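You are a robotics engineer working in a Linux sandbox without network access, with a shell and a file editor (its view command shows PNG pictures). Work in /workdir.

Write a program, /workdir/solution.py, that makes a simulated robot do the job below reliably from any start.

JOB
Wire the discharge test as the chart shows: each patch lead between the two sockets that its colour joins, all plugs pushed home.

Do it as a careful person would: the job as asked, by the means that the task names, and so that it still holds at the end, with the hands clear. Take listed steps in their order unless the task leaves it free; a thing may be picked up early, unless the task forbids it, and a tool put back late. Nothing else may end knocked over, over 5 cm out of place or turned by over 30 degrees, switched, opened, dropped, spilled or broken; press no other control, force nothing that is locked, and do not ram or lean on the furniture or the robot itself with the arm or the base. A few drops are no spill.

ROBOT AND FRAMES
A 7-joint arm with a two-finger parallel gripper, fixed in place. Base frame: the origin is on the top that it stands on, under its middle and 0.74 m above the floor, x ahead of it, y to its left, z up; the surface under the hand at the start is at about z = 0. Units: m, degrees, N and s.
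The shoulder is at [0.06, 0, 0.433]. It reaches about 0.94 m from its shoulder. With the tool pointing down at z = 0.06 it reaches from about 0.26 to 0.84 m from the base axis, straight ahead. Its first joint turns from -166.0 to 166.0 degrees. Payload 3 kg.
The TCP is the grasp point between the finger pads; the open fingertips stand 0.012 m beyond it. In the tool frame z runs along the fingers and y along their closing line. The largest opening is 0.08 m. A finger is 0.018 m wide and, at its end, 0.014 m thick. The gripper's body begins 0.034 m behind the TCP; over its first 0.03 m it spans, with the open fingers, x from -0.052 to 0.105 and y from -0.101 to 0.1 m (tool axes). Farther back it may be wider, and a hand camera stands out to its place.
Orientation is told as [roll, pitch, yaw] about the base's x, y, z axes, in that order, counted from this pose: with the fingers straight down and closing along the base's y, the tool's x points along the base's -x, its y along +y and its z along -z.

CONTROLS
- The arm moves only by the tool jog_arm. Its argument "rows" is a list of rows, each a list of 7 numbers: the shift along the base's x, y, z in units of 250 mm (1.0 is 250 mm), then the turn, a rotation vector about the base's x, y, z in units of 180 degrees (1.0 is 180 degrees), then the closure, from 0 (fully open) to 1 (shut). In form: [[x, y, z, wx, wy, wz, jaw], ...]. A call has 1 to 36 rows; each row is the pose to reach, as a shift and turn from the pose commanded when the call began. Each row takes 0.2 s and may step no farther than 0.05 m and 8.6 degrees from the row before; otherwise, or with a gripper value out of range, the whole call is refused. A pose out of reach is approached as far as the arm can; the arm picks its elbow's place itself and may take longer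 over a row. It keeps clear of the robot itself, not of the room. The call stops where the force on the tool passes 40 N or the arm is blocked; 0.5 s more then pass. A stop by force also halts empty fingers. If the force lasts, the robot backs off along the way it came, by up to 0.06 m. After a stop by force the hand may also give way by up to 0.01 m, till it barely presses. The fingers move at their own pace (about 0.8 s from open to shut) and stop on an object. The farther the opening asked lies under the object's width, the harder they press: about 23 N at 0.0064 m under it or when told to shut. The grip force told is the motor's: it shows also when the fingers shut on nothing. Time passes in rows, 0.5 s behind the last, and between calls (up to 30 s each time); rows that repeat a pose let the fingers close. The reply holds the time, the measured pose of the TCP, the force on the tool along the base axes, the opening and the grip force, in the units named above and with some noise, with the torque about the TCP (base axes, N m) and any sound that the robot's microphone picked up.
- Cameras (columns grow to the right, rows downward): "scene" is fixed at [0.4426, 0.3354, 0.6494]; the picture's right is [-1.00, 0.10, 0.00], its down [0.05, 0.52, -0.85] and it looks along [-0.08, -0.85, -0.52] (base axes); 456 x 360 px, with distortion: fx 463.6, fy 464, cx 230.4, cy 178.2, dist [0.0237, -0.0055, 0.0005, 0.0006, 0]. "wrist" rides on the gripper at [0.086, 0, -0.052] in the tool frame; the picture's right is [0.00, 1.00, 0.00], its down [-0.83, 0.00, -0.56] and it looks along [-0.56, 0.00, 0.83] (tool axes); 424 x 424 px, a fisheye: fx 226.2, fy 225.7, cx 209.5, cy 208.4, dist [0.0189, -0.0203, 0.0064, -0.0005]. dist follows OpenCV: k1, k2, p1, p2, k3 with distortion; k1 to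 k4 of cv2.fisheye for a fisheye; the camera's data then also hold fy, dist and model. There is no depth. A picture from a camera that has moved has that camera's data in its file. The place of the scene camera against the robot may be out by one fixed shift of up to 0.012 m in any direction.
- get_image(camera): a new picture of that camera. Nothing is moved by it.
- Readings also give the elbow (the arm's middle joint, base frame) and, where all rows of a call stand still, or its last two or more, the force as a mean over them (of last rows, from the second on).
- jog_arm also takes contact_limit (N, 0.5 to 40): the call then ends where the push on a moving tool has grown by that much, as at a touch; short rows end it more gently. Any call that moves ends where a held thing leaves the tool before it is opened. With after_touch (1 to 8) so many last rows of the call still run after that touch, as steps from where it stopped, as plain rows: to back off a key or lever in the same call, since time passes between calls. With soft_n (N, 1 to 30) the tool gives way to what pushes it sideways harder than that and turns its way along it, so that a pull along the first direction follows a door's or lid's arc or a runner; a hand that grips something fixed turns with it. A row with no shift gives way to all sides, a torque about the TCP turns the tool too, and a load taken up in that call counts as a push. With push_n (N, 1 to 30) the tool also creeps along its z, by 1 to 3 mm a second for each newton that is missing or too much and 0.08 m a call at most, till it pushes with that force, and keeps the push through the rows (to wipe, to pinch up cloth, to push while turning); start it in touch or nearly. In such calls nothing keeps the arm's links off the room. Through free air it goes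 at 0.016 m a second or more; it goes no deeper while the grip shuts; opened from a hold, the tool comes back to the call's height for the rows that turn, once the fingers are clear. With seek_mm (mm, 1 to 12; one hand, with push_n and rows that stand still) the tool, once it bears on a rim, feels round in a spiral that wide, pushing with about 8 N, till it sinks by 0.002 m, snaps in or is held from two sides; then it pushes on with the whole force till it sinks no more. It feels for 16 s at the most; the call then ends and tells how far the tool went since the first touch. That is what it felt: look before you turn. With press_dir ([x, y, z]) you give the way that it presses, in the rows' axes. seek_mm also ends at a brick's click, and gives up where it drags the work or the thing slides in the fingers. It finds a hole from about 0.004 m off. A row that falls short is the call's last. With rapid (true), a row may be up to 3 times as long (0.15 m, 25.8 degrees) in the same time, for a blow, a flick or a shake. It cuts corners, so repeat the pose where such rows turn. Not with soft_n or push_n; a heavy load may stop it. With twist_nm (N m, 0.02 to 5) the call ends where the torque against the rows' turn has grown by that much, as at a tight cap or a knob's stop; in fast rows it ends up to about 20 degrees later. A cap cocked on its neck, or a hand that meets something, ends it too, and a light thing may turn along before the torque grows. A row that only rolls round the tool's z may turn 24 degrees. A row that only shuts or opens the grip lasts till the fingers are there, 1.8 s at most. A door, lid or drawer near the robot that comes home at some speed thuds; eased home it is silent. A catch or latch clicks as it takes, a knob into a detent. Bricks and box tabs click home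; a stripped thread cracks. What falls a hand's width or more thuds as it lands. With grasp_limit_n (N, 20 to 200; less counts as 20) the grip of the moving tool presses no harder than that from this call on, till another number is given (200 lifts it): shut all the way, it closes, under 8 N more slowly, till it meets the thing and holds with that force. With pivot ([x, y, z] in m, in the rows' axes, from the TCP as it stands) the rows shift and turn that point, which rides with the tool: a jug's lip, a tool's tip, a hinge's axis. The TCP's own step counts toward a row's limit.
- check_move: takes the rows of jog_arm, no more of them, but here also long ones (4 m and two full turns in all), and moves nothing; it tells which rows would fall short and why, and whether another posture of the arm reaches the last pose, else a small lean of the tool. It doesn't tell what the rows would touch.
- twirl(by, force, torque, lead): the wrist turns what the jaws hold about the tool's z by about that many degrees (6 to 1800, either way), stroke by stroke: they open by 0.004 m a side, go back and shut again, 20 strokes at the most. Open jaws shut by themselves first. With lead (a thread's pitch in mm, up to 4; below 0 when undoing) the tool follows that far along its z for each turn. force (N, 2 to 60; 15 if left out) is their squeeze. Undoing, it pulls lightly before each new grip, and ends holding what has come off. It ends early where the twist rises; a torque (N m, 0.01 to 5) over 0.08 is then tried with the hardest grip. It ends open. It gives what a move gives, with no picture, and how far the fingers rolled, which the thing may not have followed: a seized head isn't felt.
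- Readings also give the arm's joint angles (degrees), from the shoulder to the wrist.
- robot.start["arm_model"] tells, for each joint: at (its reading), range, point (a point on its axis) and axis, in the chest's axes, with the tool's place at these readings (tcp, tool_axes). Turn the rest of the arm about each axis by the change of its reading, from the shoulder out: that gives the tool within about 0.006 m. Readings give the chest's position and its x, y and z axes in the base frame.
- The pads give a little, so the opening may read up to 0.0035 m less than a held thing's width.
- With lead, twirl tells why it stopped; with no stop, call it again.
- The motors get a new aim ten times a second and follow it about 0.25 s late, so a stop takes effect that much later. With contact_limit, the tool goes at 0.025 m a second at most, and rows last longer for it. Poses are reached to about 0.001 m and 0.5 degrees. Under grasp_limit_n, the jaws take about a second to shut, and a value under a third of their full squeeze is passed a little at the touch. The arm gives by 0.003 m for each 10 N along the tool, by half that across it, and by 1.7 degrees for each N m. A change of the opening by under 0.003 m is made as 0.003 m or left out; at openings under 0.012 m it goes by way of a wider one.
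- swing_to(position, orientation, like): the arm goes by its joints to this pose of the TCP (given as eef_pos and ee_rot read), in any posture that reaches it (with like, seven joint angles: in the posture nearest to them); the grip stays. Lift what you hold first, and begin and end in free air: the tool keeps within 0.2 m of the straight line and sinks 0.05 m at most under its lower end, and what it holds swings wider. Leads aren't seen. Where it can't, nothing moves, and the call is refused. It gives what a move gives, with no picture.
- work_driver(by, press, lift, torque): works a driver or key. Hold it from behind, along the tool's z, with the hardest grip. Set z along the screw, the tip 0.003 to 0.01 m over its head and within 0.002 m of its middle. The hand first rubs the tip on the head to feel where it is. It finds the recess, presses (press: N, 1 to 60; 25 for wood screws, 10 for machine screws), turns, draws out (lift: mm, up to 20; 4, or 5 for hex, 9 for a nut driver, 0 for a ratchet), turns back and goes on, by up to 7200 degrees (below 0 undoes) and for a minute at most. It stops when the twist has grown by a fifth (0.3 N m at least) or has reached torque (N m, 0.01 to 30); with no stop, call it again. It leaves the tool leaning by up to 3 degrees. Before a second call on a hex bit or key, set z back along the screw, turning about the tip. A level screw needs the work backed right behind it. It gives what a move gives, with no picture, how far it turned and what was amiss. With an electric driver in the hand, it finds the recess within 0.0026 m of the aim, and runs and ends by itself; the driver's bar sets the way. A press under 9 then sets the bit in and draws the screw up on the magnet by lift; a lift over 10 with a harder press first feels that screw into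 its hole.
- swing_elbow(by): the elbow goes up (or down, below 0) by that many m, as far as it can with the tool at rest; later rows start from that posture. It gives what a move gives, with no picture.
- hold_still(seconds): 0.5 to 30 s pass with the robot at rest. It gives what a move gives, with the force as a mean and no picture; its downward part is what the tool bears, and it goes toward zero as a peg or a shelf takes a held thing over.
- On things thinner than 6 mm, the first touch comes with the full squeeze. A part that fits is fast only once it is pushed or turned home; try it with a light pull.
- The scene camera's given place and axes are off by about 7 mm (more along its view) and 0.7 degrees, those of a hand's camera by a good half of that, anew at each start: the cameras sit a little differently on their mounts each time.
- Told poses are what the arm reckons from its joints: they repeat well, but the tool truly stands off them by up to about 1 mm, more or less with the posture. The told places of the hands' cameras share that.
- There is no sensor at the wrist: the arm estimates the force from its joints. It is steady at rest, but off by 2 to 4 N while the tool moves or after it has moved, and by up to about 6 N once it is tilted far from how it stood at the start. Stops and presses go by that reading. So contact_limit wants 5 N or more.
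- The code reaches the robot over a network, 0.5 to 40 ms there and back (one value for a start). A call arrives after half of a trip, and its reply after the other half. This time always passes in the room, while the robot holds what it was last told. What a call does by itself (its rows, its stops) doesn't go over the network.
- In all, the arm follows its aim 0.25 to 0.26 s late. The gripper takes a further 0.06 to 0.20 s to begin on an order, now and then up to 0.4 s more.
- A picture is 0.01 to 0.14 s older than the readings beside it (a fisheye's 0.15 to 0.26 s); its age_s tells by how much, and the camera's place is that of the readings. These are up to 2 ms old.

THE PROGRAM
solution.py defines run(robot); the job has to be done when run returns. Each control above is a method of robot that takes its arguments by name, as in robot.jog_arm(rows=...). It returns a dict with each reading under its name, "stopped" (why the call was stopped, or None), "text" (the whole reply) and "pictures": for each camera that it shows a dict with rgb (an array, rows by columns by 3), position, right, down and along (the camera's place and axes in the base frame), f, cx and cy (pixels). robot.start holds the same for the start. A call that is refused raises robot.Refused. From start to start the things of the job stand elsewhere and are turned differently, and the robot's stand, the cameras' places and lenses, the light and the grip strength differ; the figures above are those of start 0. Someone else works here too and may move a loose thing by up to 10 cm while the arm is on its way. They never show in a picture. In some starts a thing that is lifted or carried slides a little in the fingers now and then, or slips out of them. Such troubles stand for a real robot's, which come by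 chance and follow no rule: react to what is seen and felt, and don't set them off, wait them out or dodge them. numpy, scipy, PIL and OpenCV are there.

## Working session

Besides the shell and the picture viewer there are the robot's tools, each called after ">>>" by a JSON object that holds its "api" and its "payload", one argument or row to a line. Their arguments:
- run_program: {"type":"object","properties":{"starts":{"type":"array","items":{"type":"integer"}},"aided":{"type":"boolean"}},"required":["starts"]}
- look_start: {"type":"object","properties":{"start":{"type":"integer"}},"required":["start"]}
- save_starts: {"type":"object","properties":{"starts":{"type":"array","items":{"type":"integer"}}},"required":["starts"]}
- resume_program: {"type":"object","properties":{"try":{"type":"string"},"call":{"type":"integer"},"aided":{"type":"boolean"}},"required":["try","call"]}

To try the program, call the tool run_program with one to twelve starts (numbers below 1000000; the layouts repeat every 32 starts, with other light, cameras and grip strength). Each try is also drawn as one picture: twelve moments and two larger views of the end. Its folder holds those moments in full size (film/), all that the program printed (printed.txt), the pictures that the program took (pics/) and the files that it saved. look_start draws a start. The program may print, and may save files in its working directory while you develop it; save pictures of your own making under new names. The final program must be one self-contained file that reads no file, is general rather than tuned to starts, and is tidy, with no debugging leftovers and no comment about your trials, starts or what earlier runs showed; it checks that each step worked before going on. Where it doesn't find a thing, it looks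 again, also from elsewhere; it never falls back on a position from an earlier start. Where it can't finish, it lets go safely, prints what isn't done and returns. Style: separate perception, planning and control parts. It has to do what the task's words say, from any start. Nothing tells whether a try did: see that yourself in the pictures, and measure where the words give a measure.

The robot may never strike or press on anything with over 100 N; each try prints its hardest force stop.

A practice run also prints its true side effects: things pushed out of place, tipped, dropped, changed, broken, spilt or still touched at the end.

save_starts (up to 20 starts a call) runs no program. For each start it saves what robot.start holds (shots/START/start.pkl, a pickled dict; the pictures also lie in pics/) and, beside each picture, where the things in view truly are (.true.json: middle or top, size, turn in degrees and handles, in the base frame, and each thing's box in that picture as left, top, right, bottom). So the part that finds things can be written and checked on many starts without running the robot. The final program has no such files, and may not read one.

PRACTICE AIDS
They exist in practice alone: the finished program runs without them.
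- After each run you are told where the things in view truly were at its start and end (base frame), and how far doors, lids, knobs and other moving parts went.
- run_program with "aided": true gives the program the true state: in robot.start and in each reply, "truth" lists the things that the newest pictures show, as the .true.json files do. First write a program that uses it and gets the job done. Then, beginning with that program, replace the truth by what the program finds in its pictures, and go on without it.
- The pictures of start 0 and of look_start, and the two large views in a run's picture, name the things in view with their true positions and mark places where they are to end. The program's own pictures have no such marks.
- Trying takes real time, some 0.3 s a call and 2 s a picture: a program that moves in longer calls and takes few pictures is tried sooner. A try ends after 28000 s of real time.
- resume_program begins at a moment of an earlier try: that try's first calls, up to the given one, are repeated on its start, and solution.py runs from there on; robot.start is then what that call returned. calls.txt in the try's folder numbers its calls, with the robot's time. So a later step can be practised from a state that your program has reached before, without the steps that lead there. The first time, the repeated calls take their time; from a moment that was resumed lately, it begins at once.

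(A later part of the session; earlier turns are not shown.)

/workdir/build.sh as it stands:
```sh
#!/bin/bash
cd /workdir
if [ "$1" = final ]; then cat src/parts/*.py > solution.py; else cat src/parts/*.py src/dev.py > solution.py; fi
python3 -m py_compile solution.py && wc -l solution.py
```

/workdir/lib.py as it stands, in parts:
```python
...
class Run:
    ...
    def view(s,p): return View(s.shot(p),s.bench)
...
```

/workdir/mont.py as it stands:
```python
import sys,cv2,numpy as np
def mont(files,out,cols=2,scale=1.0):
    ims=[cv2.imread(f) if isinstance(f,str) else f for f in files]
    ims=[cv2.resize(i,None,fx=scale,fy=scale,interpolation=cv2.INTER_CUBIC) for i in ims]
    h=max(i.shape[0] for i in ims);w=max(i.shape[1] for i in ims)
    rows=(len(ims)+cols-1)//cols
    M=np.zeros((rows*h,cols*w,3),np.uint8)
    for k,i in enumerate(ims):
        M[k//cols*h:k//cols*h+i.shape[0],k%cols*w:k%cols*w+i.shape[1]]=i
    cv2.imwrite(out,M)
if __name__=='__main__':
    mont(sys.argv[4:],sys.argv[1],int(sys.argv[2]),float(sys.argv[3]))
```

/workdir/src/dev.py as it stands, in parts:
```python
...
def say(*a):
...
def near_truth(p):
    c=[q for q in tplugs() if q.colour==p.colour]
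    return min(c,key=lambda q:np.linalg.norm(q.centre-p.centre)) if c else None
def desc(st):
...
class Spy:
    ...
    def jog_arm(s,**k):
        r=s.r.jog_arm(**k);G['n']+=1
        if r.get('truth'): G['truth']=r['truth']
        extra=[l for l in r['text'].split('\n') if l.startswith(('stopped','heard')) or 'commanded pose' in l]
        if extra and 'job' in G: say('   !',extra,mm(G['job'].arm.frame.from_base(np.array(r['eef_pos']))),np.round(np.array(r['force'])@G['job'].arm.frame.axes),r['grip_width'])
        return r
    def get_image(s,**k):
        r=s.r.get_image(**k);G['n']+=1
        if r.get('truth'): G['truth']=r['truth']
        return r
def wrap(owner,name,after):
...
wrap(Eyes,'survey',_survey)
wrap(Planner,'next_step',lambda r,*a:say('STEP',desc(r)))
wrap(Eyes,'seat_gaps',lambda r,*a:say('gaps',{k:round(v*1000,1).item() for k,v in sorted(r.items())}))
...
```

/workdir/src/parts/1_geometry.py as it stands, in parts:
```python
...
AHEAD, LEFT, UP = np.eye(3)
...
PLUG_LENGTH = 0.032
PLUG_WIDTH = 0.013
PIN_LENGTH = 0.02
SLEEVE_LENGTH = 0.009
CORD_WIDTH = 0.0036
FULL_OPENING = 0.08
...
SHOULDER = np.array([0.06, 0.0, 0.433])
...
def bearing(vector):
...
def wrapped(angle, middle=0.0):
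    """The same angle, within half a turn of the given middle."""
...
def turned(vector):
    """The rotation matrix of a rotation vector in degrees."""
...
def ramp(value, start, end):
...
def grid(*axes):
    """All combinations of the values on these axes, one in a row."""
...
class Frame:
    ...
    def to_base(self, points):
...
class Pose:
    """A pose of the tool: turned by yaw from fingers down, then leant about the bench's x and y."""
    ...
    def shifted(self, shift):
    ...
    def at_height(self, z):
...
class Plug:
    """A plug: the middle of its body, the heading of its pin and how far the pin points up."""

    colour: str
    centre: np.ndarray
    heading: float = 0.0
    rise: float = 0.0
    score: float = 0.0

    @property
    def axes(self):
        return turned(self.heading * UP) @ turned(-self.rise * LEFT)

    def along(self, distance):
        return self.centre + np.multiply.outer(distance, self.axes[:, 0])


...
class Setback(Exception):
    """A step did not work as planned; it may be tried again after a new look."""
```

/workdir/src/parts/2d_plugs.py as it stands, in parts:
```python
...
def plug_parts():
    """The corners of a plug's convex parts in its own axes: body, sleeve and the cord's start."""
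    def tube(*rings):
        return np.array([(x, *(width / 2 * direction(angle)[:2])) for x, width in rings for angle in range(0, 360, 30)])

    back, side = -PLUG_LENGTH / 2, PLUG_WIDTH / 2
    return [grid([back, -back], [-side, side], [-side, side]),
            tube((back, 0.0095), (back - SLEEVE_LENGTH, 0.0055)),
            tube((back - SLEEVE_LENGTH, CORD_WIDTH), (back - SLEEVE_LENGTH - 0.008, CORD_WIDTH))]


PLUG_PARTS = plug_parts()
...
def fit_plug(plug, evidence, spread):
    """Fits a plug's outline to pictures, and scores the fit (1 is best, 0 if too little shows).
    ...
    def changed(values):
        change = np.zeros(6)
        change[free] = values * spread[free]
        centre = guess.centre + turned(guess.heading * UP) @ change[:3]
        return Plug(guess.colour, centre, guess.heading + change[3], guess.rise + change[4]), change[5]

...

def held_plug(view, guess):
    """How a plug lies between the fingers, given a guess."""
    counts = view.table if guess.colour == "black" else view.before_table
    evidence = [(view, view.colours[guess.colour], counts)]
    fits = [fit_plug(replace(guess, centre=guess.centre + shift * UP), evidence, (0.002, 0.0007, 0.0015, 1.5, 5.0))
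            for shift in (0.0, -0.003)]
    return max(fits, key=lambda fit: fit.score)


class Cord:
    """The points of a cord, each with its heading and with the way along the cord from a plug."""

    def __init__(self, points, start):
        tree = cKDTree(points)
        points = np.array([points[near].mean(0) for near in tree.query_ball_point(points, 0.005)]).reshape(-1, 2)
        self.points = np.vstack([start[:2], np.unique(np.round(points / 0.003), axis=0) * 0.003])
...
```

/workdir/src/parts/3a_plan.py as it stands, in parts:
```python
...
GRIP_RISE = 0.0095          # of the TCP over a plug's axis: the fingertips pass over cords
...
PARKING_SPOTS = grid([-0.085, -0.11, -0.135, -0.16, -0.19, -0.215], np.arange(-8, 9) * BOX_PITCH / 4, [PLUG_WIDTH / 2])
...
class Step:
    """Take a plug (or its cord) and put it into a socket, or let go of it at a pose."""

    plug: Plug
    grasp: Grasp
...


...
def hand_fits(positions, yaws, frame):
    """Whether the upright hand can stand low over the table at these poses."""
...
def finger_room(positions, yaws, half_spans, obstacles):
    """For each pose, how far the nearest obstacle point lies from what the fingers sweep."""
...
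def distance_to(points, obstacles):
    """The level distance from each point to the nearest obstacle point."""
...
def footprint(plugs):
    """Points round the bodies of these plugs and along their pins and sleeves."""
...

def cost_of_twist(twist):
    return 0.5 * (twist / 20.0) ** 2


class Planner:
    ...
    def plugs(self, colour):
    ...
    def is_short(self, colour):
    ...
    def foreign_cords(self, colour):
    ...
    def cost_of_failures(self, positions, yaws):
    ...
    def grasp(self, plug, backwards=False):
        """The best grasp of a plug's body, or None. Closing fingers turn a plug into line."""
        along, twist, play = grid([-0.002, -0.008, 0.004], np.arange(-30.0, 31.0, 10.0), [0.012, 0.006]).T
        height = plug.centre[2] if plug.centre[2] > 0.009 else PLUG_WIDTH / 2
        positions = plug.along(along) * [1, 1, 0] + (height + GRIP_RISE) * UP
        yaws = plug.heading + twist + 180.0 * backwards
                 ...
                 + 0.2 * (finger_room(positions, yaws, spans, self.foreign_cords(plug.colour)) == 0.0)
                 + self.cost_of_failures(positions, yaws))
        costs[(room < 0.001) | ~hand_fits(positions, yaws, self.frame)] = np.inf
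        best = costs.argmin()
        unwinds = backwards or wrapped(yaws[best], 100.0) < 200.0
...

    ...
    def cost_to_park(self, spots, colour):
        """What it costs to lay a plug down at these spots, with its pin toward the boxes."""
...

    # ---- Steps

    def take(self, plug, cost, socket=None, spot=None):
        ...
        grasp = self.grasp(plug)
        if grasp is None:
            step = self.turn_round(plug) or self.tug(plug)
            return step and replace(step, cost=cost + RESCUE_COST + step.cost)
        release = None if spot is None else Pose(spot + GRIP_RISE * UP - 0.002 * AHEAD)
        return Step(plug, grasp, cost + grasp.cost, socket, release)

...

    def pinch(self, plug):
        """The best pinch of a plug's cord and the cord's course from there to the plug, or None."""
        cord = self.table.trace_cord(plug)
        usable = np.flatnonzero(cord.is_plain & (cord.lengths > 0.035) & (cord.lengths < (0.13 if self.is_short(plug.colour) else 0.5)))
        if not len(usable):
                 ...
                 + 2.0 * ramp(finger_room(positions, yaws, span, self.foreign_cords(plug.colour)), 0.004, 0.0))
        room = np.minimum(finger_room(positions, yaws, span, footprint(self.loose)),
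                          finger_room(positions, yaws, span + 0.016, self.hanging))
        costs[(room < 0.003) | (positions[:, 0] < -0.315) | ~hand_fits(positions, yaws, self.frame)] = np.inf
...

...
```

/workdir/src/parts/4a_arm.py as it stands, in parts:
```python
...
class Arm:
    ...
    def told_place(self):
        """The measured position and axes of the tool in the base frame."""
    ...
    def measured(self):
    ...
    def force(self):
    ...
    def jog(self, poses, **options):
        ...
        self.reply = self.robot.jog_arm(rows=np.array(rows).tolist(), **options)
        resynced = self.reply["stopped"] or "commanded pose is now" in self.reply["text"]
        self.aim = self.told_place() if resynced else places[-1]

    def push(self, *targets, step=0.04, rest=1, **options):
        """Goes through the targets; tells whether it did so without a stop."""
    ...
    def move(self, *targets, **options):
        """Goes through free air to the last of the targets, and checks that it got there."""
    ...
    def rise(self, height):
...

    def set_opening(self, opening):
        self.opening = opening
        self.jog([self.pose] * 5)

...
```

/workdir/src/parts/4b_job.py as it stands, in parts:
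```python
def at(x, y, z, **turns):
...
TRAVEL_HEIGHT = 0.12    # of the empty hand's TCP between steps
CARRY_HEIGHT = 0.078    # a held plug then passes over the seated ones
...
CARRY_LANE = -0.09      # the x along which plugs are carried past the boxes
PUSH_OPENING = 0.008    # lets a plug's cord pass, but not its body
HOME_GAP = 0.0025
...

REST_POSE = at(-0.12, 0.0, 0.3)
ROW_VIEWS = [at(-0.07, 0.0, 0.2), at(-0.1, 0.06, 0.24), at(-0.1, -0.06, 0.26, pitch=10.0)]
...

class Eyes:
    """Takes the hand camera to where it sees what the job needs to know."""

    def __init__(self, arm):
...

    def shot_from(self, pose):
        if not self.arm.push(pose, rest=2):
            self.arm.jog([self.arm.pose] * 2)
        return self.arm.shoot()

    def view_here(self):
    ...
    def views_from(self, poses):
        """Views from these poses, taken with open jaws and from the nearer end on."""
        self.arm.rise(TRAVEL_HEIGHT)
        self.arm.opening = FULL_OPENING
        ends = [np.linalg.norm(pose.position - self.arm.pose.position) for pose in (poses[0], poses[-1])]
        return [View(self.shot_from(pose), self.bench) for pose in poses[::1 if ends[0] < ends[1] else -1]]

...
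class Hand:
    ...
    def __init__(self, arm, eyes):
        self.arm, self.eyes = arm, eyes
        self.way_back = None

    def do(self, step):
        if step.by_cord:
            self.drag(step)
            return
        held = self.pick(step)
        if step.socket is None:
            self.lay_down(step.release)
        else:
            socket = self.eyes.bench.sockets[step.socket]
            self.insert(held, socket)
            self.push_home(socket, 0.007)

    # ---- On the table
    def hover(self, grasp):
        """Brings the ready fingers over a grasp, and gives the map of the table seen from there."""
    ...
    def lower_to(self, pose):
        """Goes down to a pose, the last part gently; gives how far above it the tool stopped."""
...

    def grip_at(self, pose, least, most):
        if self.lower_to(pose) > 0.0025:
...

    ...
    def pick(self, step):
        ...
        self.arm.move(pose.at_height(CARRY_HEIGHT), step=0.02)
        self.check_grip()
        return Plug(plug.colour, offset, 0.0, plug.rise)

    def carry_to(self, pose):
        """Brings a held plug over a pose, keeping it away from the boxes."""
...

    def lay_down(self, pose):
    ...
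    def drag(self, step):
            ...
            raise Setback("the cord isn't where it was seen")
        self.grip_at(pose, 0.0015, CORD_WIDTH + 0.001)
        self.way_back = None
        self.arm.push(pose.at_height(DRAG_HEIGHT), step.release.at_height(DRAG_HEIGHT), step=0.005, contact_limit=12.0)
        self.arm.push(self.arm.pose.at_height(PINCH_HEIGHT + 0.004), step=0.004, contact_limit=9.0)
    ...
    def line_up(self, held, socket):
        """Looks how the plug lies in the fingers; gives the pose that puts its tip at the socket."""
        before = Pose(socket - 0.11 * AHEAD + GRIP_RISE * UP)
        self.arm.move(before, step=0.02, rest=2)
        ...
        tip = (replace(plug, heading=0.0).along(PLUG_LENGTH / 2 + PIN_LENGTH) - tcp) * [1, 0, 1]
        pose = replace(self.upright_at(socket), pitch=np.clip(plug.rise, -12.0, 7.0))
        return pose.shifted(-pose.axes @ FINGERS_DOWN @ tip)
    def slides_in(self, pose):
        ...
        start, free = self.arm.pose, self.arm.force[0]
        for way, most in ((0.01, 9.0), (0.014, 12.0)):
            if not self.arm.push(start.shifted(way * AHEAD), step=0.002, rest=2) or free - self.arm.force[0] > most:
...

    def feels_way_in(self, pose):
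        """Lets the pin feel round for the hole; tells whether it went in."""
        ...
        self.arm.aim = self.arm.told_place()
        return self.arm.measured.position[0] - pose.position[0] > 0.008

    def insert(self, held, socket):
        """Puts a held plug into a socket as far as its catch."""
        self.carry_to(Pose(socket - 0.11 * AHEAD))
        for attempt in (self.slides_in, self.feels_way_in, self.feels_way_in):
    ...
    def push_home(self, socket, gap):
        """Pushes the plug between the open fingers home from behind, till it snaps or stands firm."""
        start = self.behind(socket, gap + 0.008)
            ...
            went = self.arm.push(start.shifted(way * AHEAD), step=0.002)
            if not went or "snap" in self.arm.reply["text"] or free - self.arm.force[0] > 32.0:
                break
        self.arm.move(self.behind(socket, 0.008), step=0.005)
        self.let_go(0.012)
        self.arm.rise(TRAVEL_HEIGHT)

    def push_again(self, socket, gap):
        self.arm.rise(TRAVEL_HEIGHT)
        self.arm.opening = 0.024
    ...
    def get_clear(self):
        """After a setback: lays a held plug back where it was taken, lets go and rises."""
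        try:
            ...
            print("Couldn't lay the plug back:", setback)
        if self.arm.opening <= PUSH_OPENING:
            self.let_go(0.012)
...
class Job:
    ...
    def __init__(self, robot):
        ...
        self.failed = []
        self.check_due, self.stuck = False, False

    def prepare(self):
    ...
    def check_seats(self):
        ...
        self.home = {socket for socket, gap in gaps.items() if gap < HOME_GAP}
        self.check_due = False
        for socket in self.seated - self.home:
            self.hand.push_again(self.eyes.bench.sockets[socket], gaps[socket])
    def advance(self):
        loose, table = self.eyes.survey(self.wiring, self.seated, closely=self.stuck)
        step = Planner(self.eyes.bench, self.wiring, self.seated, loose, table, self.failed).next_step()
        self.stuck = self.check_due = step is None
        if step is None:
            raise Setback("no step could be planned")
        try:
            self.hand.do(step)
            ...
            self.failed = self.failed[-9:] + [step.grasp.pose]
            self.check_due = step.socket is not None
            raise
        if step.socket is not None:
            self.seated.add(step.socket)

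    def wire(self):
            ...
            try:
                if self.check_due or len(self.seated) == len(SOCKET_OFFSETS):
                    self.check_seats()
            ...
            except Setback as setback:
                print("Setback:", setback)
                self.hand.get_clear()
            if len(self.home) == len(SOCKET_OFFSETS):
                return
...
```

```bash
cd /workdir; cat > ed.py <<'E'
P='/workdir/src/parts/'
def sub(f,a,b,n=1):
    import glob
    f=f if '/' in f else glob.glob(P+f+'*')[0]
    s=open(f).read();assert a in s,(f,a);open(f,'w').write(s.replace(a,b,n))
def between(f,a,b,new):
    "replaces from the start of a up to (not including) b"
    import glob
    f=f if '/' in f else glob.glob(P+f+'*')[0]
    s=open(f).read();i=s.index(a);j=s.index(b,i+1) if b else len(s);open(f,'w').write(s[:i]+new+s[j:])
E
python3 - <<'E'
from ed import *
sub('1_','''    """A plug: the middle of its body, the heading of its pin and how far the pin points up."""
''','''    """A plug: the middle of its body, the heading of its pin and how far the pin points up.

    The score tells how well it fits the pictures; the roll is its turn about the pin."""
''')
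sub('1_','''    score: float = 0.0
''','''    score: float = 0.0
    roll: float = 0.0
''')
sub('1_','''turned(-self.rise * LEFT)
''','''turned(-self.rise * LEFT) @ turned(self.roll * AHEAD)
''')
sub('1_','''PLUG_WIDTH = 0.013
''','''PLUG_WIDTH = 0.013
PLUG_BEVEL = 0.0017
''')
between('2d',"    back, side = -PLUG_LENGTH","            tube((back, 0.0095)",'''    back, corner = -PLUG_LENGTH / 2, np.array([PLUG_LENGTH, PLUG_WIDTH, PLUG_WIDTH]) / 2
    faces = corner - PLUG_BEVEL * (1.0 - np.eye(3))
    return [np.vstack([grid(*np.column_stack([-face, face])) for face in faces]),
''')
sub('2d',"return Plug(guess.colour, centre, guess.heading + change[3], guess.rise + change[4]), change[5]",
 "return replace(guess, centre=centre, heading=guess.heading + change[3], rise=guess.rise + change[4]), change[5]")
between('2d','def held_plug','class Cord:','''def held_plug(view, guess):
    """How a plug lies between the fingers, given a guess. A slight rise is taken for none."""
    counts = view.table if guess.colour == "black" else view.before_table
    evidence = [(view, view.colours[guess.colour], counts)]
    fits = [fit_plug(replace(guess, centre=guess.centre + shift * UP), evidence, (0.0, 0.001, 0.002, 1.5, 5.0))
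            for shift in (0.0, -0.004, 0.004)]
    plug = max(fits, key=lambda fit: fit.score)
    return fit_plug(replace(plug, rise=0.0), evidence, (0.0, 0.001, 0.002, 1.5, 0.0)) if abs(plug.rise) < 4.5 else plug


''')
# planner
sub('3a','''    """Take a plug (or its cord) and put it into a socket, or let go of it at a pose."""
''','''    """Take a plug (or its cord) and put it into a socket; else, or failing that, let go of it at a pose."""
''')
sub('3a','''        release = None if spot is None else Pose(spot + GRIP_RISE * UP - 0.002 * AHEAD)
        return''','''        spot = self.spot_near(plug, 0.0) if spot is None else spot
        release = grasp.pose if spot is None else Pose(spot + GRIP_RISE * UP - 0.002 * AHEAD)
        return''')
between('3a','''        if grasp is None:
            return None
        costs = self.cost_to_park''','    def pinch(','''        spot = self.spot_near(plug, 180.0)
        return None if grasp is None or spot is None else Step(plug, grasp, 0.0, release=Pose(spot + GRIP_RISE * UP, 180.0))

''')
sub('3a','''    # ---- Steps
''','''    def spot_near(self, plug, yaw):
        """A free spot near a plug at which the hand can lay it down with this yaw, or None."""
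        costs = self.cost_to_park(PARKING_SPOTS, plug.colour) + 20.0 * np.linalg.norm(PARKING_SPOTS - plug.centre, axis=1)
        costs[~hand_fits(PARKING_SPOTS + GRIP_RISE * UP, yaw, self.frame)] = np.inf
        costs[distance_to(PARKING_SPOTS, footprint([p for p in self.plugs(plug.colour) if p is not plug])) < 0.035] = np.inf
        return PARKING_SPOTS[costs.argmin()] if costs.min() < 2.5 else None

    # ---- Steps
''')
sub('3a',"(cord.lengths < (0.13 if self.is_short(plug.colour) else 0.5))","(cord.lengths < (0.2 if self.is_short(plug.colour) else 0.5))")
sub('3a','''                 + self.cost_of_failures(positions, yaws)
                 + 2.0 * ramp(finger_room(positions, yaws, span, self.foreign_cords(plug.colour)), 0.004, 0.0))
''','''                 + self.cost_of_failures(positions, yaws))
''')
sub('3a','''        room = np.minimum(finger_room(positions, yaws, span, footprint(self.loose)),
''','''        obstacles = np.vstack([footprint(self.loose)[:, :2], self.foreign_cords(plug.colour)])
        room = np.minimum(finger_room(positions, yaws, span, obstacles),
''')
sub('3a',"        height = plug.centre[2] if plug.centre[2] > 0.009 else PLUG_WIDTH / 2\n        positions = plug.along(along) * [1, 1, 0] + (height + GRIP_RISE) * UP",
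"        positions = plug.along(along) * [1, 1, 0] + (resting_height(plug) + GRIP_RISE) * UP")
sub('3a','''def cost_of_twist''','''def resting_height(plug):
    """The height of a plug's middle: flat on the table, unless it is clearly seen to be higher."""
    return plug.centre[2] if plug.centre[2] > 0.009 else PLUG_WIDTH / 2


def cost_of_twist''')
# arm
sub('4a','''    def set_opening(self, opening):
''','''    def unwind(self, pose):
        """If the arm has wound itself up, swings it into its usual posture at this free, upright pose."""
        joints = self.reply["joint angles"]
        if abs(joints[2]) < 50.0 and abs(joints[4]) < 80.0 and joints[5] > 0.0:
            return
        self.rise(pose.position[2])
        position, yaw = self.frame.to_base(pose.position), wrapped(self.frame.heading + pose.yaw)
        heading = bearing(position - SHOULDER)
        self.reply = self.robot.swing_to(position=position.tolist(), orientation=[0.0, 0.0, float(yaw)],
                                         like=[float(heading), 10.0, 0.0, 135.0, 0.0, 35.0, float(wrapped(heading - yaw))])
        self.aim = self.told_place()

    def set_opening(self, opening):
''')
sub('4a','''        resynced = self.reply["stopped"] or "commanded pose is now" in self.reply["text"]
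''','''        resynced = self.reply["stopped"] or any(words in self.reply["text"] for words in ("commanded pose is now", "out of reach"))
''')
# job
between('4b','REST_POSE =','\n\nclass Eyes','''

def looking_down(x, y, z):
    """A pose from which the camera looks almost straight down; near the robot, it leans away from it."""
    return at(x, y, z, pitch=20.0, roll=-15.0 if y < -0.1 else 0.0)


REST_POSE = at(-0.12, 0.0, 0.3)
ROW_VIEWS = [at(-0.07, 0.0, 0.2), at(-0.1, 0.06, 0.24), at(-0.1, -0.06, 0.26, pitch=10.0)]
SOCKET_VIEWS = [at(-0.1, -0.14, 0.12), at(-0.04, -0.14, 0.1, yaw=50.0), at(-0.05, 0.0, 0.1, yaw=-25.0),
                at(-0.07, 0.0, 0.085, pitch=-15.0), at(-0.06, 0.14, 0.085), at(-0.03, 0.14, 0.1, yaw=50.0),
                *[looking_down(-0.07, y, 0.17) for y in (0.16, 0.0, -0.16)]]
CHART_VIEWS = [at(x, y, z, pitch=pitch) for y in (0.0, 0.05, -0.05) for x, z, pitch in ((0.02, 0.24, -25.0), (0.0, 0.22, -35.0))]
TABLE_VIEWS = [looking_down(-0.085, y, 0.17) for y in (-0.17, 0.0, 0.16)]
MORE_TABLE_VIEWS = [looking_down(x, y, 0.15) for x, y in ((0.03, 0.18), (-0.15, 0.15), (-0.15, 0.0), (-0.15, -0.15),
                                                          (0.03, -0.17), (0.03, 0.0))]
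SEAT_VIEWS = [looking_down(0.03, y, 0.13) for y in (-0.17, -0.065, 0.06, 0.17)]
''')
sub('4b','''    def shot_from(self, pose):
''','''    def shot_from(self, pose):
        self.arm.unwind(REST_POSE)
''')
sub('4b','''        self.way_back = None

    def do(self, step):
        if step.by_cord:
            self.drag(step)
            return
        held = self.pick(step)
        if step.socket is None:
            self.lay_down(step.release)
        else:
            socket = self.eyes.bench.sockets[step.socket]
            self.insert(held, socket)
            self.push_home(socket, 0.007)
''','''        self.release = None
        self.in_doubt = False

    def do(self, step):
        """Does a step. in_doubt then tells that a plug was at a socket and wasn't heard to snap in."""
        if step.by_cord:
            self.drag(step)
            return
        held = self.pick(step)
        if step.socket is None:
            self.lay_down(step.release)
        else:
            socket = self.eyes.bench.sockets[step.socket]
            self.insert(held, socket)
            self.in_doubt = not self.push_home(socket, 0.007)
''')
between('4b','    def grip_at','    def carry_to','''    def grip_at(self, pose):
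        if self.lower_to(pose) > 0.0025:
            raise Setback("something was in the fingers' way")
        self.arm.set_opening(0.0)

    def check_grip(self, least=PLUG_WIDTH - 0.003, most=PLUG_WIDTH * np.sqrt(2.0)):
        if not least < self.arm.width < most:
            raise Setback(f"the jaws stand at {1000 * self.arm.width:.1f} mm")

    def let_go(self, play=0.008):
        self.arm.set_opening(min(self.arm.width + play, FULL_OPENING))
        self.release = None

    def pick(self, step):
        """Takes a plug up; gives it as it would lie with the hand upright at the origin."""
        table = self.hover(step.grasp)
        seen = replace(step.plug, centre=step.plug.centre * [1, 1, 0] + resting_height(step.plug) * UP)
        plug = fit_plug(seen, table.evidence[seen.colour], (0.004, 0.004, 0.0, 8.0, 0.0))
        shift, turn = plug.centre - seen.centre, plug.heading - seen.heading
        if plug.score < 0.5 or np.linalg.norm(shift) > 0.006 or abs(turn) > 12.0:
            raise Setback("the plug isn't where it was seen")
        pose = step.grasp.pose.shifted(shift)
        self.grip_at(pose)
        self.check_grip()
        self.release = step.release
        offset = (plug.centre - self.arm.measured.position) @ turned(pose.yaw * UP) * [1, 0, 1]
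        self.arm.move(pose.at_height(CARRY_HEIGHT), step=0.02)
        self.check_grip()
        return Plug(plug.colour, offset)

''')
sub('4b','''        self.arm.rise(TRAVEL_HEIGHT)
        self.arm.opening = grasp.opening
''','''        self.arm.rise(TRAVEL_HEIGHT)
        self.arm.unwind(REST_POSE)
        self.arm.opening = grasp.opening
''')
sub('4b','''        self.grip_at(pose, 0.0015, CORD_WIDTH + 0.001)
        self.way_back = None
''','''        self.grip_at(pose)
        self.check_grip(0.0015, CORD_WIDTH + 0.001)
''')
between('4b','        before = Pose(socket - 0.11','        pose = replace(self.upright_at','''        self.arm.move(Pose(socket - LINE_UP_DISTANCE * AHEAD + GRIP_RISE * UP), step=0.02, rest=2)
        self.check_grip()
        tcp, on_edge = self.arm.measured.position, self.arm.width > 1.12 * PLUG_WIDTH
        plug = held_plug(self.eyes.view_here(), replace(held, centre=tcp + held.centre, roll=45.0 * on_edge))
        if plug.score < 0.5 or not -14.0 < plug.rise < 11.0 or tcp[2] - plug.centre[2] < 0.004:
            raise Setback("the plug lies badly in the fingers")
        tip = replace(plug, heading=0.0).along(PLUG_LENGTH / 2 + PIN_LENGTH) - tcp
''')
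between('4b','        for way, most in ((0.01','    def feels_way_in','''        for way, most in ((0.01, 9.0), (0.014, 12.0), (0.02, 15.0)):
            if not self.arm.push(start.shifted(way * AHEAD), step=0.002, rest=2) or free - self.arm.force[0] > most:
                break
        return self.is_in(pose)

    def is_in(self, pose):
        """Whether the tool has gone on from this pose by more than a pin that missed the hole lets it."""
        return self.arm.measured.position[0] - pose.position[0] > 0.0095

''')
sub('4b',"        return self.arm.measured.position[0] - pose.position[0] > 0.008\n","        return self.is_in(pose)\n")
between('4b','        self.carry_to(Pose(socket - 0.11','                self.check_grip()\n                self.let_go(0.01)','''        self.carry_to(Pose(socket - LINE_UP_DISTANCE * AHEAD))
        for attempt in (self.slides_in, self.feels_way_in, self.feels_way_in):
            pose = self.line_up(held, socket)
            self.in_doubt = True
            if attempt(pose):
''')
sub('4b','''PUSH_OPENING = 0.008''','''LINE_UP_DISTANCE = 0.145  # from a socket: the camera then sees a held plug against the bare table
PUSH_OPENING = 0.008''')
sub('4b','''        """Pushes the plug between the open fingers home from behind, till it snaps or stands firm."""''','''        """Pushes the plug between the open fingers home from behind; tells whether it snapped in."""''')
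sub('4b','''            if not went or "snap" in self.arm.reply["text"] or free''','''            snapped = "snap" in self.arm.reply["text"]
            if snapped or not went or free''')
sub('4b','''        self.let_go(0.012)
        self.arm.rise(TRAVEL_HEIGHT)

    def push_again''','''        self.let_go(0.012)
        self.arm.rise(TRAVEL_HEIGHT)
        return snapped

    def push_again''')
between('4b','        """After a setback: lays','        if self.arm.opening <= PUSH','''        """After a setback: lays a held plug down at its step's spot, lets go and rises."""
        try:
            if self.release is not None and self.arm.width > 0.002:
                if self.arm.pose.position[0] > -0.06 and self.arm.pose.position[2] < CARRY_HEIGHT - 0.01:
                    self.arm.move(self.arm.pose.shifted(-0.03 * AHEAD), step=0.01)
                self.lay_down(self.release)
        except Setback as setback:
            print("Couldn't lay the plug down:", setback)
''')
sub('4b',"        self.check_due, self.stuck = False, False\n","        self.setbacks_in_a_row = 0\n")
sub('4b',"        self.check_due = False\n","        self.hand.in_doubt = False\n")
sub('4b',"closely=self.stuck)","closely=self.setbacks_in_a_row > 1)")
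sub('4b','''        self.stuck = self.check_due = step is None
        if step is None:
''','''        if step is None:
            self.hand.in_doubt = True
''')
sub('4b',"            self.check_due = step.socket is not None\n","")
sub('4b','''        if step.socket is not None:
            self.seated.add(step.socket)
''','''        self.setbacks_in_a_row = 0
        if step.socket is not None:
            self.seated.add(step.socket)
''')
sub('4b',"if self.check_due or len","if self.hand.in_doubt or len")
sub('4b','''                print("Setback:", setback)
''','''                print("Setback:", setback)
                self.setbacks_in_a_row += 1
''')
D='/workdir/src/dev.py'
sub(D,"or 'commanded pose' in l]","or 'commanded pose' in l or 'out of reach' in l]\n        extra=[l[:70] if l.startswith('stopped') else l[-110:] for l in extra]\n        J=r['joint angles'];G['J']=np.maximum(G.get('J',np.zeros(3)),[abs(J[2]),abs(J[4]),90-J[5]])")
sub(D,"    def get_image(s","    def swing_to(s,**k):\n        say('   SWING',np.round(G['job'].arm.reply['joint angles']));return s.r.swing_to(**k)\n    def get_image(s")
sub(D,"wrap(Planner,'next_step',lambda r,*a:say('STEP',desc(r)))","""def _step(r,*a):
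    say('STEP',desc(r),'J',np.round(G.pop('J')*[1,1,-1]+[0,0,90]).astype(int).tolist())
    L=open('log.txt').read()
    if L.count('STEP')>CAP[0] or L.count('Setback')>CAP[1]: raise G['job'].arm.robot.Refused('dev cap')
CAP=(30,5)
wrap(Planner,'next_step',_step)""")
sub(D,"""    return min(c,key=lambda q:np.linalg.norm(q.centre-p.centre)) if c else None""","""    c+=[replace(q,centre=q.along(.021),heading=wrapped(q.heading+180),rise=-q.rise) for q in c]
    return min(c,key=lambda q:np.linalg.norm(q.centre-p.centre)+1e-5*abs(wrapped(q.heading-p.heading))) if c else None""")
E
python3 - <<'E'
exec(open('/workdir/lib.py').read())
import numpy as np
print(PLUG_PARTS[0].shape)
E
./build.sh; python3 t_plugs.py 2>&1 | tail -4
```

```text
(24, 3)
1628 solution.py
  File "/workdir/t_plugs.py", line 8, in <module>
    P=M.loose_plugs(c);line+=f' | {c[:3]} '+','.join('%.2f'%p.score for p in DBG['fits'])
                                                                             ~~~^^^^^^^^
KeyError: 'fits'
```

>>> {"api": "run_program", "payload": {
  "starts": [0,5,7,13],
  "aided": true
}}

```text
start 0: the program ran to its end; ended at 420 s after 269 calls; force stops 0; side effects: none; picture: runs/016_start0/film.png
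truly, at the start (base frame, m): red patch lead middle [0.294, -0.288, 0.003]; red banana plug middle [0.21, -0.348, 0.007], turned 107.0 degrees; red banana plug middle [0.191, -0.287, 0.007], turned 107.0 degrees; yellow patch lead middle [0.519, -0.354, 0.004]; yellow banana plug middle [0.462, -0.449, 0.007], turned 138.0 degrees; yellow banana plug middle [0.434, -0.391, 0.007], turned 136.0 degrees; blue patch lead middle [0.415, -0.335, 0.006]; blue banana plug middle [0.345, -0.402, 0.007], turned 112.0 degrees; blue banana plug middle [0.306, -0.346, 0.007], turned 109.0 degrees; black patch lead middle [0.396, -0.343, 0.002]; black banana plug middle [0.106, -0.27, 0.007], turned 134.0 degrees; black banana plug middle [0.462, -0.635, 0.007], turned 134.0 degrees; wiring chart middle [0.041, -0.587, 0.133], turned 131.0 degrees
truly, at the end (base frame, m): red patch lead middle [0.294, -0.288, 0.003]; red banana plug middle [0.21, -0.348, 0.007], turned 107.0 degrees; red banana plug middle [0.19, -0.287, 0.007], turned 107.0 degrees; yellow patch lead middle [0.513, -0.351, 0.003]; yellow banana plug middle [0.457, -0.441, 0.007], turned 133.0 degrees; yellow banana plug middle [0.426, -0.393, 0.007], turned 137.0 degrees; blue patch lead middle [0.418, -0.338, 0.006]; blue banana plug middle [0.344, -0.402, 0.007], turned 111.0 degrees; blue banana plug middle [0.314, -0.355, 0.007], turned 117.0 degrees; black patch lead middle [0.391, -0.313, 0.009]; black banana plug middle [0.265, -0.225, 0.009], turned -72.0 degrees; black banana plug middle [0.403, -0.612, 0.036], turned 135.0 degrees; wiring chart middle [0.041, -0.587, 0.133], turned 131.0 degrees
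Not done: the red, yellow, blue, black lead(s). steps 9 setbacks 6 t 420 cpu 74

start 5: the program ran to its end; ended at 320 s after 215 calls; force stops 0; side effects: none; picture: runs/016_start5/film.png
truly, at the start (base frame, m): red patch lead middle [0.212, 0.38, 0.003]; red banana plug middle [0.296, 0.32, 0.007], turned -144.0 degrees; red banana plug middle [0.244, 0.282, 0.007], turned -144.0 degrees; yellow patch lead middle [0.408, 0.534, 0.003]; yellow banana plug middle [0.511, 0.531, 0.007], turned -110.0 degrees; yellow banana plug middle [0.49, 0.471, 0.007], turned -110.0 degrees; blue patch lead middle [0.304, 0.397, 0.003]; blue banana plug middle [0.401, 0.364, 0.007], turned -127.0 degrees; blue banana plug middle [0.363, 0.312, 0.007], turned -127.0 degrees; black patch lead middle [0.329, 0.545, 0.002]; black banana plug middle [0.185, 0.284, 0.007], turned -150.0 degrees; black banana plug middle [0.627, 0.538, 0.007], turned -150.0 degrees; wiring chart middle [0.621, 0.162, 0.133], turned -136.0 degrees
truly, at the end (base frame, m): red patch lead middle [0.211, 0.378, 0.003]; red banana plug middle [0.297, 0.319, 0.007], turned -143.0 degrees; red banana plug middle [0.244, 0.282, 0.007], turned -143.0 degrees; yellow patch lead middle [0.408, 0.534, 0.003]; yellow banana plug middle [0.511, 0.531, 0.007], turned -110.0 degrees; yellow banana plug middle [0.49, 0.471, 0.007], turned -110.0 degrees; blue patch lead middle [0.304, 0.397, 0.003]; blue banana plug middle [0.401, 0.364, 0.007], turned -127.0 degrees; blue banana plug middle [0.363, 0.312, 0.007], turned -127.0 degrees; black patch lead middle [0.327, 0.563, 0.001]; black banana plug middle [0.229, 0.37, 0.007], turned -127.0 degrees; black banana plug middle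 [0.627, 0.538, 0.007], turned -150.0 degrees; wiring chart middle [0.621, 0.162, 0.133], turned -136.0 degrees
Not done: the red, yellow, blue, black lead(s). steps 8 setbacks 6 t 320 cpu 53

start 7: the program ran to its end; ended at 874 s after 592 calls; force stops 0; side effects: none; picture: runs/016_start7/film.png
truly, at the start (base frame, m): red patch lead middle [0.39, -0.002, 0.003]; red banana plug middle [0.411, -0.103, 0.007], turned 173.0 degrees; red banana plug middle [0.347, -0.096, 0.007], turned 173.0 degrees; yellow patch lead middle [0.714, 0.036, 0.003]; yellow banana plug middle [0.761, -0.056, 0.007], turned -171.0 degrees; yellow banana plug middle [0.698, -0.066, 0.007], turned -171.0 degrees; blue patch lead middle [0.583, 0.025, 0.003]; blue banana plug middle [0.622, -0.07, 0.007], turned -175.0 degrees; blue banana plug middle [0.559, -0.076, 0.007], turned -175.0 degrees; black patch lead middle [0.569, 0.092, 0.002]; black banana plug middle [0.308, -0.053, 0.007], turned 178.0 degrees; black banana plug middle [0.818, -0.074, 0.007], turned 178.0 degrees; wiring chart middle [0.591, -0.405, 0.133], turned -180.0 degrees
truly, at the end (base frame, m): red patch lead middle [0.672, -0.053, 0.019]; red banana plug middle [0.707, -0.148, 0.036], turned 180.0 degrees; red banana plug middle [0.642, -0.148, 0.036], turned -180.0 degrees; yellow patch lead middle [0.547, -0.053, 0.02]; yellow banana plug middle [0.582, -0.148, 0.036], turned 180.0 degrees; yellow banana plug middle [0.517, -0.148, 0.036], turned -180.0 degrees; blue patch lead middle [0.433, -0.054, 0.019]; blue banana plug middle [0.458, -0.148, 0.036], turned 180.0 degrees; blue banana plug middle [0.392, -0.148, 0.036], turned -179.0 degrees; black patch lead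 middle [0.548, 0.032, 0.01]; black banana plug middle [0.332, -0.147, 0.036], turned -180.0 degrees; black banana plug middle [0.767, -0.148, 0.036], turned 180.0 degrees; wiring chart middle [0.591, -0.405, 0.133], turned -180.0 degrees
All leads are wired as the chart shows. steps 23 setbacks 1 t 874 cpu 70

start 13: the program crashed; ended at 117 s after 79 calls; force stops 0; side effects: none; picture: runs/016_start13/film.png
truly, at the start (base frame, m): red patch lead middle [0.407, 0.065, 0.003]; red banana plug middle [0.419, -0.038, 0.007], turned 168.0 degrees; red banana plug middle [0.356, -0.025, 0.007], turned 168.0 degrees; yellow patch lead middle [0.647, 0.051, 0.003]; yellow banana plug middle [0.632, -0.051, 0.007], turned 154.0 degrees; yellow banana plug middle [0.574, -0.022, 0.007], turned 154.0 degrees; blue patch lead middle [0.459, -0.008, 0.003]; blue banana plug middle [0.486, -0.102, 0.007], turned -175.0 degrees; blue banana plug middle [0.422, -0.107, 0.007], turned -175.0 degrees; black patch lead middle [0.44, 0.101, 0.002]; black banana plug middle [0.221, -0.102, 0.007], turned -168.0 degrees; black banana plug middle [0.721, -0.001, 0.007], turned -168.0 degrees
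truly, at the end (base frame, m): red patch lead middle [0.41, 0.064, 0.003]; red banana plug middle [0.419, -0.038, 0.007], turned 168.0 degrees; red banana plug middle [0.356, -0.025, 0.007], turned 168.0 degrees; yellow patch lead middle [0.647, 0.051, 0.003]; yellow banana plug middle [0.632, -0.051, 0.007], turned 154.0 degrees; yellow banana plug middle [0.574, -0.022, 0.007], turned 154.0 degrees; blue patch lead middle [0.459, -0.008, 0.003]; blue banana plug middle [0.486, -0.102, 0.007], turned -175.0 degrees; blue banana plug middle [0.422, -0.107, 0.007], turned -175.0 degrees; black patch lead middle [0.444, 0.041, 0.008]; black banana plug middle [0.221, -0.102, 0.007], turned -169.0 degrees; black banana plug middle [0.717, -0.148, 0.036], turned 180.0 degrees
Stopped: row 1 steps farther than a row can; nothing moved steps 2 setbacks 0 t 117 cpu 10
Traceback (most recent call last):
  File "solution.py", line 1622, in run
    try: _run(Spy(robot))
         ~~~~^^^^^^^^^^^^
  File "solution.py", line 1535, in run
    job.finish()
    ~~~~~~~~~~^^
  File "solution.py", line 1523, in finish
    self.arm.push(self.arm.pose.at_height(REST_POSE.position[2]), REST_POSE)
    ~~~~~~~~~~~~~^^^^^^^^^^^^^^^^^^^^^^^^^^^^^^^^^^^^^^^^^^^^^^^^^^^^^^^^^^^
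  File "solution.py", line 1119, in push
    self.jog(poses[first:first + self.ROWS_PER_CALL], **options)
    ~~~~~~~~^^^^^^^^^^^^^^^^^^^^^^^^^^^^^^^^^^^^^^^^^^^^^^^^^^^^
  File "solution.py", line 1110, in jog
    self.reply = self.robot.jog_arm(rows=np.array(rows).tolist(), **options)
                 ~~~~~~~~~~~~~~~~~~^^^^^^^^^^^^^^^^^^^^^^^^^^^^^^^^^^^^^^^^^
  File "solution.py", line 1562, in jog_arm
    r=s.r.jog_arm(**k);G['n']+=1
Refused: row 1 steps farther than a row can; nothing moved
```

```bash
cd /workdir; tail -n 9 runs/016_start13/log.txt | cut -c1-250; echo; grep -v "survey" runs/016_start5/log.txt | cut -c1-220 | head -24; echo; grep -v "survey" runs/016_start0/log.txt | cut -c1-220 | head -34
```

```text
[43 t69 p17]   held [ 1.7  1.  -9.3] r0.0 h0.4 s0.96 guess [  1.7   0.  -10. ] true [ -0.9   0.1 -10. ] 0 0
[49 t78 p17]   slide True [13.4 -0.2  0.4] [-3. -2.  1.] roll0 pitch0
[62 t93 p17]    ! ['heard: snap'] [-41, 218, 44] [-14.  -2.   3.] 0.0083
[71 t105 p20] survey 3 red[-139, -142, 7]h-12 red[-126, -80, 8]h-13r3 yel[-141, 78, 8]h-26 yel[-113, 136, 7]h-26 blu[-62, -15, 7]h5 blu[-57, -79, 7]h5 bla[-61, -282, 6]h11
[71 t105 p20] STEP bla[-61, -282, 6]h11 s0.99 grasp [-252, -234] y-57 o16 c1.9 -> [-287, -199] y-57 CORD cost 4.0 J [19, 29, 28]
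[73 t112 p20]    ! ['s the arm can: row 17 (row 17: joint 4, 7 at its end (1 is at the shoulder); short by 0.004 m and 7.0 degrees)'] [-232, -225, 125] [-0.  0.  1.] 0.0163
[73 t116 p20] PRINT Stopped: row 1 steps farther than a row can; nothing moved
[74 t116 p20]    ! [' as the arm can: row 1 (row 1: joint 4, 7 at its end (1 is at the shoulder); short by 0.034 m and 1.0 degrees)'] [-233, -225, 126] [1. 0. 1.] 0.0163
[74 t117 p20] truth red[-127, -80, 7]h-12 red[-140, -143, 7]h-12 yel[-114, 135, 7]h-26 yel[-143, 77, 7]h-26 blu[-64, -16, 7]h5 blu[-59, -80, 7]h5 bla[-63, -282, 7]h11 bla[-18, 216, 36]h0

[25 t31 p12] wiring {'red': [1, 2], 'yellow': [3, 4], 'blue': [5, 6], 'black': [0, 7]}
[31 t38 p15] STEP bla[-182, -217, 4]h-15 s0.92 grasp [-184, -217] y-25 o28 c0.1 -> socket 7 cost 1.1 J [49, 41, 1]
[39 t52 p16]    ! ["ed as far as the arm can: row 1 (row 1: the arm would meet the robot's body; short by 0.008 m and 0.0 degrees)"] [-145, -218, 70] [-1.  2. -0.] 0.0121
[40 t53 p16]    ! ["ed as far as the arm can: row 1 (row 1: the arm would meet the robot's body; short by 0.012 m and 0.0 degrees)"] [-145, -218, 70] [-1.  2.  0.] 0.0121
[40 t54 p16] PRINT Setback: the arm didn't reach its aim
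[51 t68 p19] STEP bla[-213, -128, 4]h7 s0.87 grasp [-215, -129] y7 o25 c0.0 -> socket 7 cost 1.0 J [22, 54, -22]
[59 t83 p20]    ! ["ed as far as the arm can: row 1 (row 1: the arm would meet the robot's body; short by 0.008 m and 0.0 degrees)"] [-145, -217, 70] [ 1.  1. -0.] 0.0121
[60 t84 p20]    ! ["ed as far as the arm can: row 1 (row 1: the arm would meet the robot's body; short by 0.012 m and 0.0 degrees)"] [-145, -217, 70] [ 1.  1. -0.] 0.0121
[60 t85 p20] PRINT Setback: the arm didn't reach its aim
[83 t113 p29] STEP bla[-213, -129, 4]h6 s0.94 grasp [-215, -129] y-4 o28 c0.8 -> socket 7 cost 1.8 J [30, 55, -15]
[91 t130 p30]    ! ["ed as far as the arm can: row 1 (row 1: the arm would meet the robot's body; short by 0.008 m and 0.0 degrees)"] [-144, -217, 70] [1. 0. 1.] 0.0121
[92 t131 p30]    ! ["ed as far as the arm can: row 1 (row 1: the arm would meet the robot's body; short by 0.012 m and 0.0 degrees)"] [-144, -217, 70] [1. 0. 1.] 0.0121
[92 t132 p30] PRINT Setback: the arm didn't reach its aim
[115 t161 p39] STEP bla[-213, -129, 4]h7 s0.94 grasp [-215, -129] y17 o28 c1.5 -> socket 7 cost 2.5 J [38, 68, -19]
[123 t178 p40]    ! ["ed as far as the arm can: row 1 (row 1: the arm would meet the robot's body; short by 0.009 m and 0.0 degrees)"] [-145, -218, 70] [-1.  1. -1.] 0.0121
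[124 t178 p40]    ! ["ed as far as the arm can: row 1 (row 1: the arm would meet the robot's body; short by 0.012 m and 0.0 degrees)"] [-145, -217, 70] [-1.  1. -1.] 0.0121
[124 t179 p40] PRINT Setback: the arm didn't reach its aim
[147 t208 p49] STEP bla[-213, -128, 4]h7 s0.95 grasp [-221, -129] y7 o25 c2.4 -> socket 7 cost 3.4 J [40, 109, -2]
[155 t226 p50]    ! ["ed as far as the arm can: row 1 (row 1: the arm would meet the robot's body; short by 0.008 m and 0.0 degrees)"] [-145, -217, 70] [-0.  3.  1.] 0.0121
[156 t227 p50]    ! ["ed as far as the arm can: row 1 (row 1: the arm would meet the robot's body; short by 0.012 m and 0.0 degrees)"] [-145, -217, 70] [-0.  3.  1.] 0.0121
[156 t227 p50] PRINT Setback: the arm didn't reach its aim
[159 t231 p50]    ! ['stopped in row 8: the force on the tool changed by as much as was aske'] [-217, -125, 16] [-0.  1.  1.] 0.0121
[179 t256 p59] STEP bla[-207, -128, 4]h9 s0.97 grasp [-246, -132] y14 o16 c0.4 -> [-272, -117] y14 CORD cost 3.5 J [39, 106, 0]
[194 t284 p63] STEP bla[-234, -111, 4]h14 s0.88 grasp [-236, -112] y14 o25 c0.2 -> socket 7 cost 1.2 J [38, 66, 3]

[25 t34 p12] wiring {'red': [1, 2], 'yellow': [3, 4], 'blue': [5, 6], 'black': [0, 7]}
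[26 t36 p12]    SWING [  1.   5. -63. 140. -51.  38. 115.]
[32 t44 p15] STEP bla[-41, 276, 5]h-1 s0.94 grasp [-43, 276] y-1 o25 c0.0 -> socket 0 cost 1.0 J [63, 51, 1]
[41 t61 p17]   held [  2.5   1.2 -10. ] r0.0 h-0.9 s0.97 guess [ 2.5  0.  -9.5] true [ 2.2 -0.  -9.6] 0 0
[47 t71 p17]   slide True [13.9 -0.1 -1. ] [-3. -3. -2.] roll0 pitch0
[61 t86 p17]    ! ['heard: snap'] [-40, 218, 45] [-15.  -4.   4.] 0.009
[70 t97 p20] STEP bla[-47, -235, 5]h0 s0.97 grasp [-186, -222] y-34 o16 c1.3 -> [-238, -29] y-34 CORD cost 3.6 J [10, 30, 33]
[87 t130 p24] STEP bla[95, -313, 6]h-38r4 s0.90 grasp [-138, -105] y104 o16 c2.6 -> [-263, 112] y104 CORD cost 4.1 J [39, 50, -33]
[89 t136 p25] PRINT Setback: the cord isn't where it was seen
[108 t160 p34] STEP bla[-42, -474, 6]h0 s0.00 grasp [-231, -228] y-29 o16 c2.7 -> [-231, 22] y-29 CORD cost 4.2 J [29, 49, -4]
[110 t171 p35] PRINT Setback: the cord isn't where it was seen
[112 t172 p35]    ! [' as the arm can: row 7 (row 7: joint 5, 6 at its end (1 is at the shoulder); short by 0.011 m and 0.0 degrees)'] [-232, -229, 267] [ 1. -1. -1.] 0.0796
[112 t175 p35]    SWING [-159.   11.  129.  155.  164.  -33.  -31.]
[130 t200 p44] STEP bla[-131, -184, 3]h61r-3 s0.95 grasp [-129, -181] y71 o28 c0.4 -> socket 7 cost 1.4 J [129, 164, -33]
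[138 t219 p45]    ! ["ed as far as the arm can: row 1 (row 1: the arm would meet the robot's body; short by 0.003 m and 0.0 degrees)"] [-145, -217, 64] [-1. -0. -1.] 0.0123
[139 t220 p45]    ! ["ed as far as the arm can: row 1 (row 1: the arm would meet the robot's body; short by 0.018 m and 0.0 degrees)"] [-145, -217, 64] [-1. -0. -1.] 0.0123
[139 t221 p45] PRINT Setback: the arm didn't reach its aim
[145 t232 p45]    SWING [-17. -37. -36. 170. -30.  46. 110.]
[163 t254 p54] STEP bla[-199, -138, 4]h-26 s0.84 grasp [-201, -137] y-26 o25 c0.0 -> socket 7 cost 1.0 J [36, 61, -28]
[171 t272 p55]    ! ["ed as far as the arm can: row 1 (row 1: the arm would meet the robot's body; short by 0.003 m and 0.0 degrees)"] [-145, -217, 65] [ 0. -1.  0.] 0.0171
[172 t272 p55]    ! ["ed as far as the arm can: row 1 (row 1: the arm would meet the robot's body; short by 0.019 m and 0.0 degrees)"] [-145, -217, 65] [-0. -2.  0.] 0.0171
[172 t273 p55] PRINT Setback: the arm didn't reach its aim
[178 t284 p55]    SWING [-26. -34. -25. 171. -21.  43. 103.]
[196 t306 p64] STEP bla[-191, -151, 4]h-27r-4 s0.90 grasp [-187, -153] y-27 o25 c0.3 -> socket 7 cost 1.3 J [25, 52, -25]
[204 t324 p65]    ! ["ed as far as the arm can: row 1 (row 1: the arm would meet the robot's body; short by 0.005 m and 0.0 degrees)"] [-144, -218, 67] [-1.  0. -1.] 0.017
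[205 t325 p65]    ! ["ed as far as the arm can: row 1 (row 1: the arm would meet the robot's body; short by 0.011 m and 0.0 degrees)"] [-145, -218, 67] [-1.  0. -1.] 0.017
[205 t325 p65] PRINT Setback: the arm didn't reach its aim
[211 t336 p65]    SWING [-22. -36. -29. 171. -24.  44. 105.]
[229 t359 p74] STEP bla[-197, -151, 4]h-24 s0.89 grasp [-199, -150] y-24 o25 c1.4 -> socket 7 cost 2.4 J [29, 55, -26]
[237 t376 p75]    ! ["ed as far as the arm can: row 1 (row 1: the arm would meet the robot's body; short by 0.004 m and 0.0 degrees)"] [-145, -218, 67] [ 1. -0. -1.] 0.017
[238 t377 p75]    ! ["ed as far as the arm can: row 1 (row 1: the arm would meet the robot's body; short by 0.011 m and 0.0 degrees)"] [-145, -218, 67] [ 1. -0. -1.] 0.017
[238 t378 p75] PRINT Setback: the arm didn't reach its aim
[244 t389 p75]    SWING [-24. -34. -26. 170. -21.  43. 104.]
[262 t412 p84] STEP bla[-190, -150, 4]h-26r-3 s0.90 grasp [-186, -152] y-36 o28 c1.8 -> socket 7 cost 2.8 J [26, 56, -26]
```

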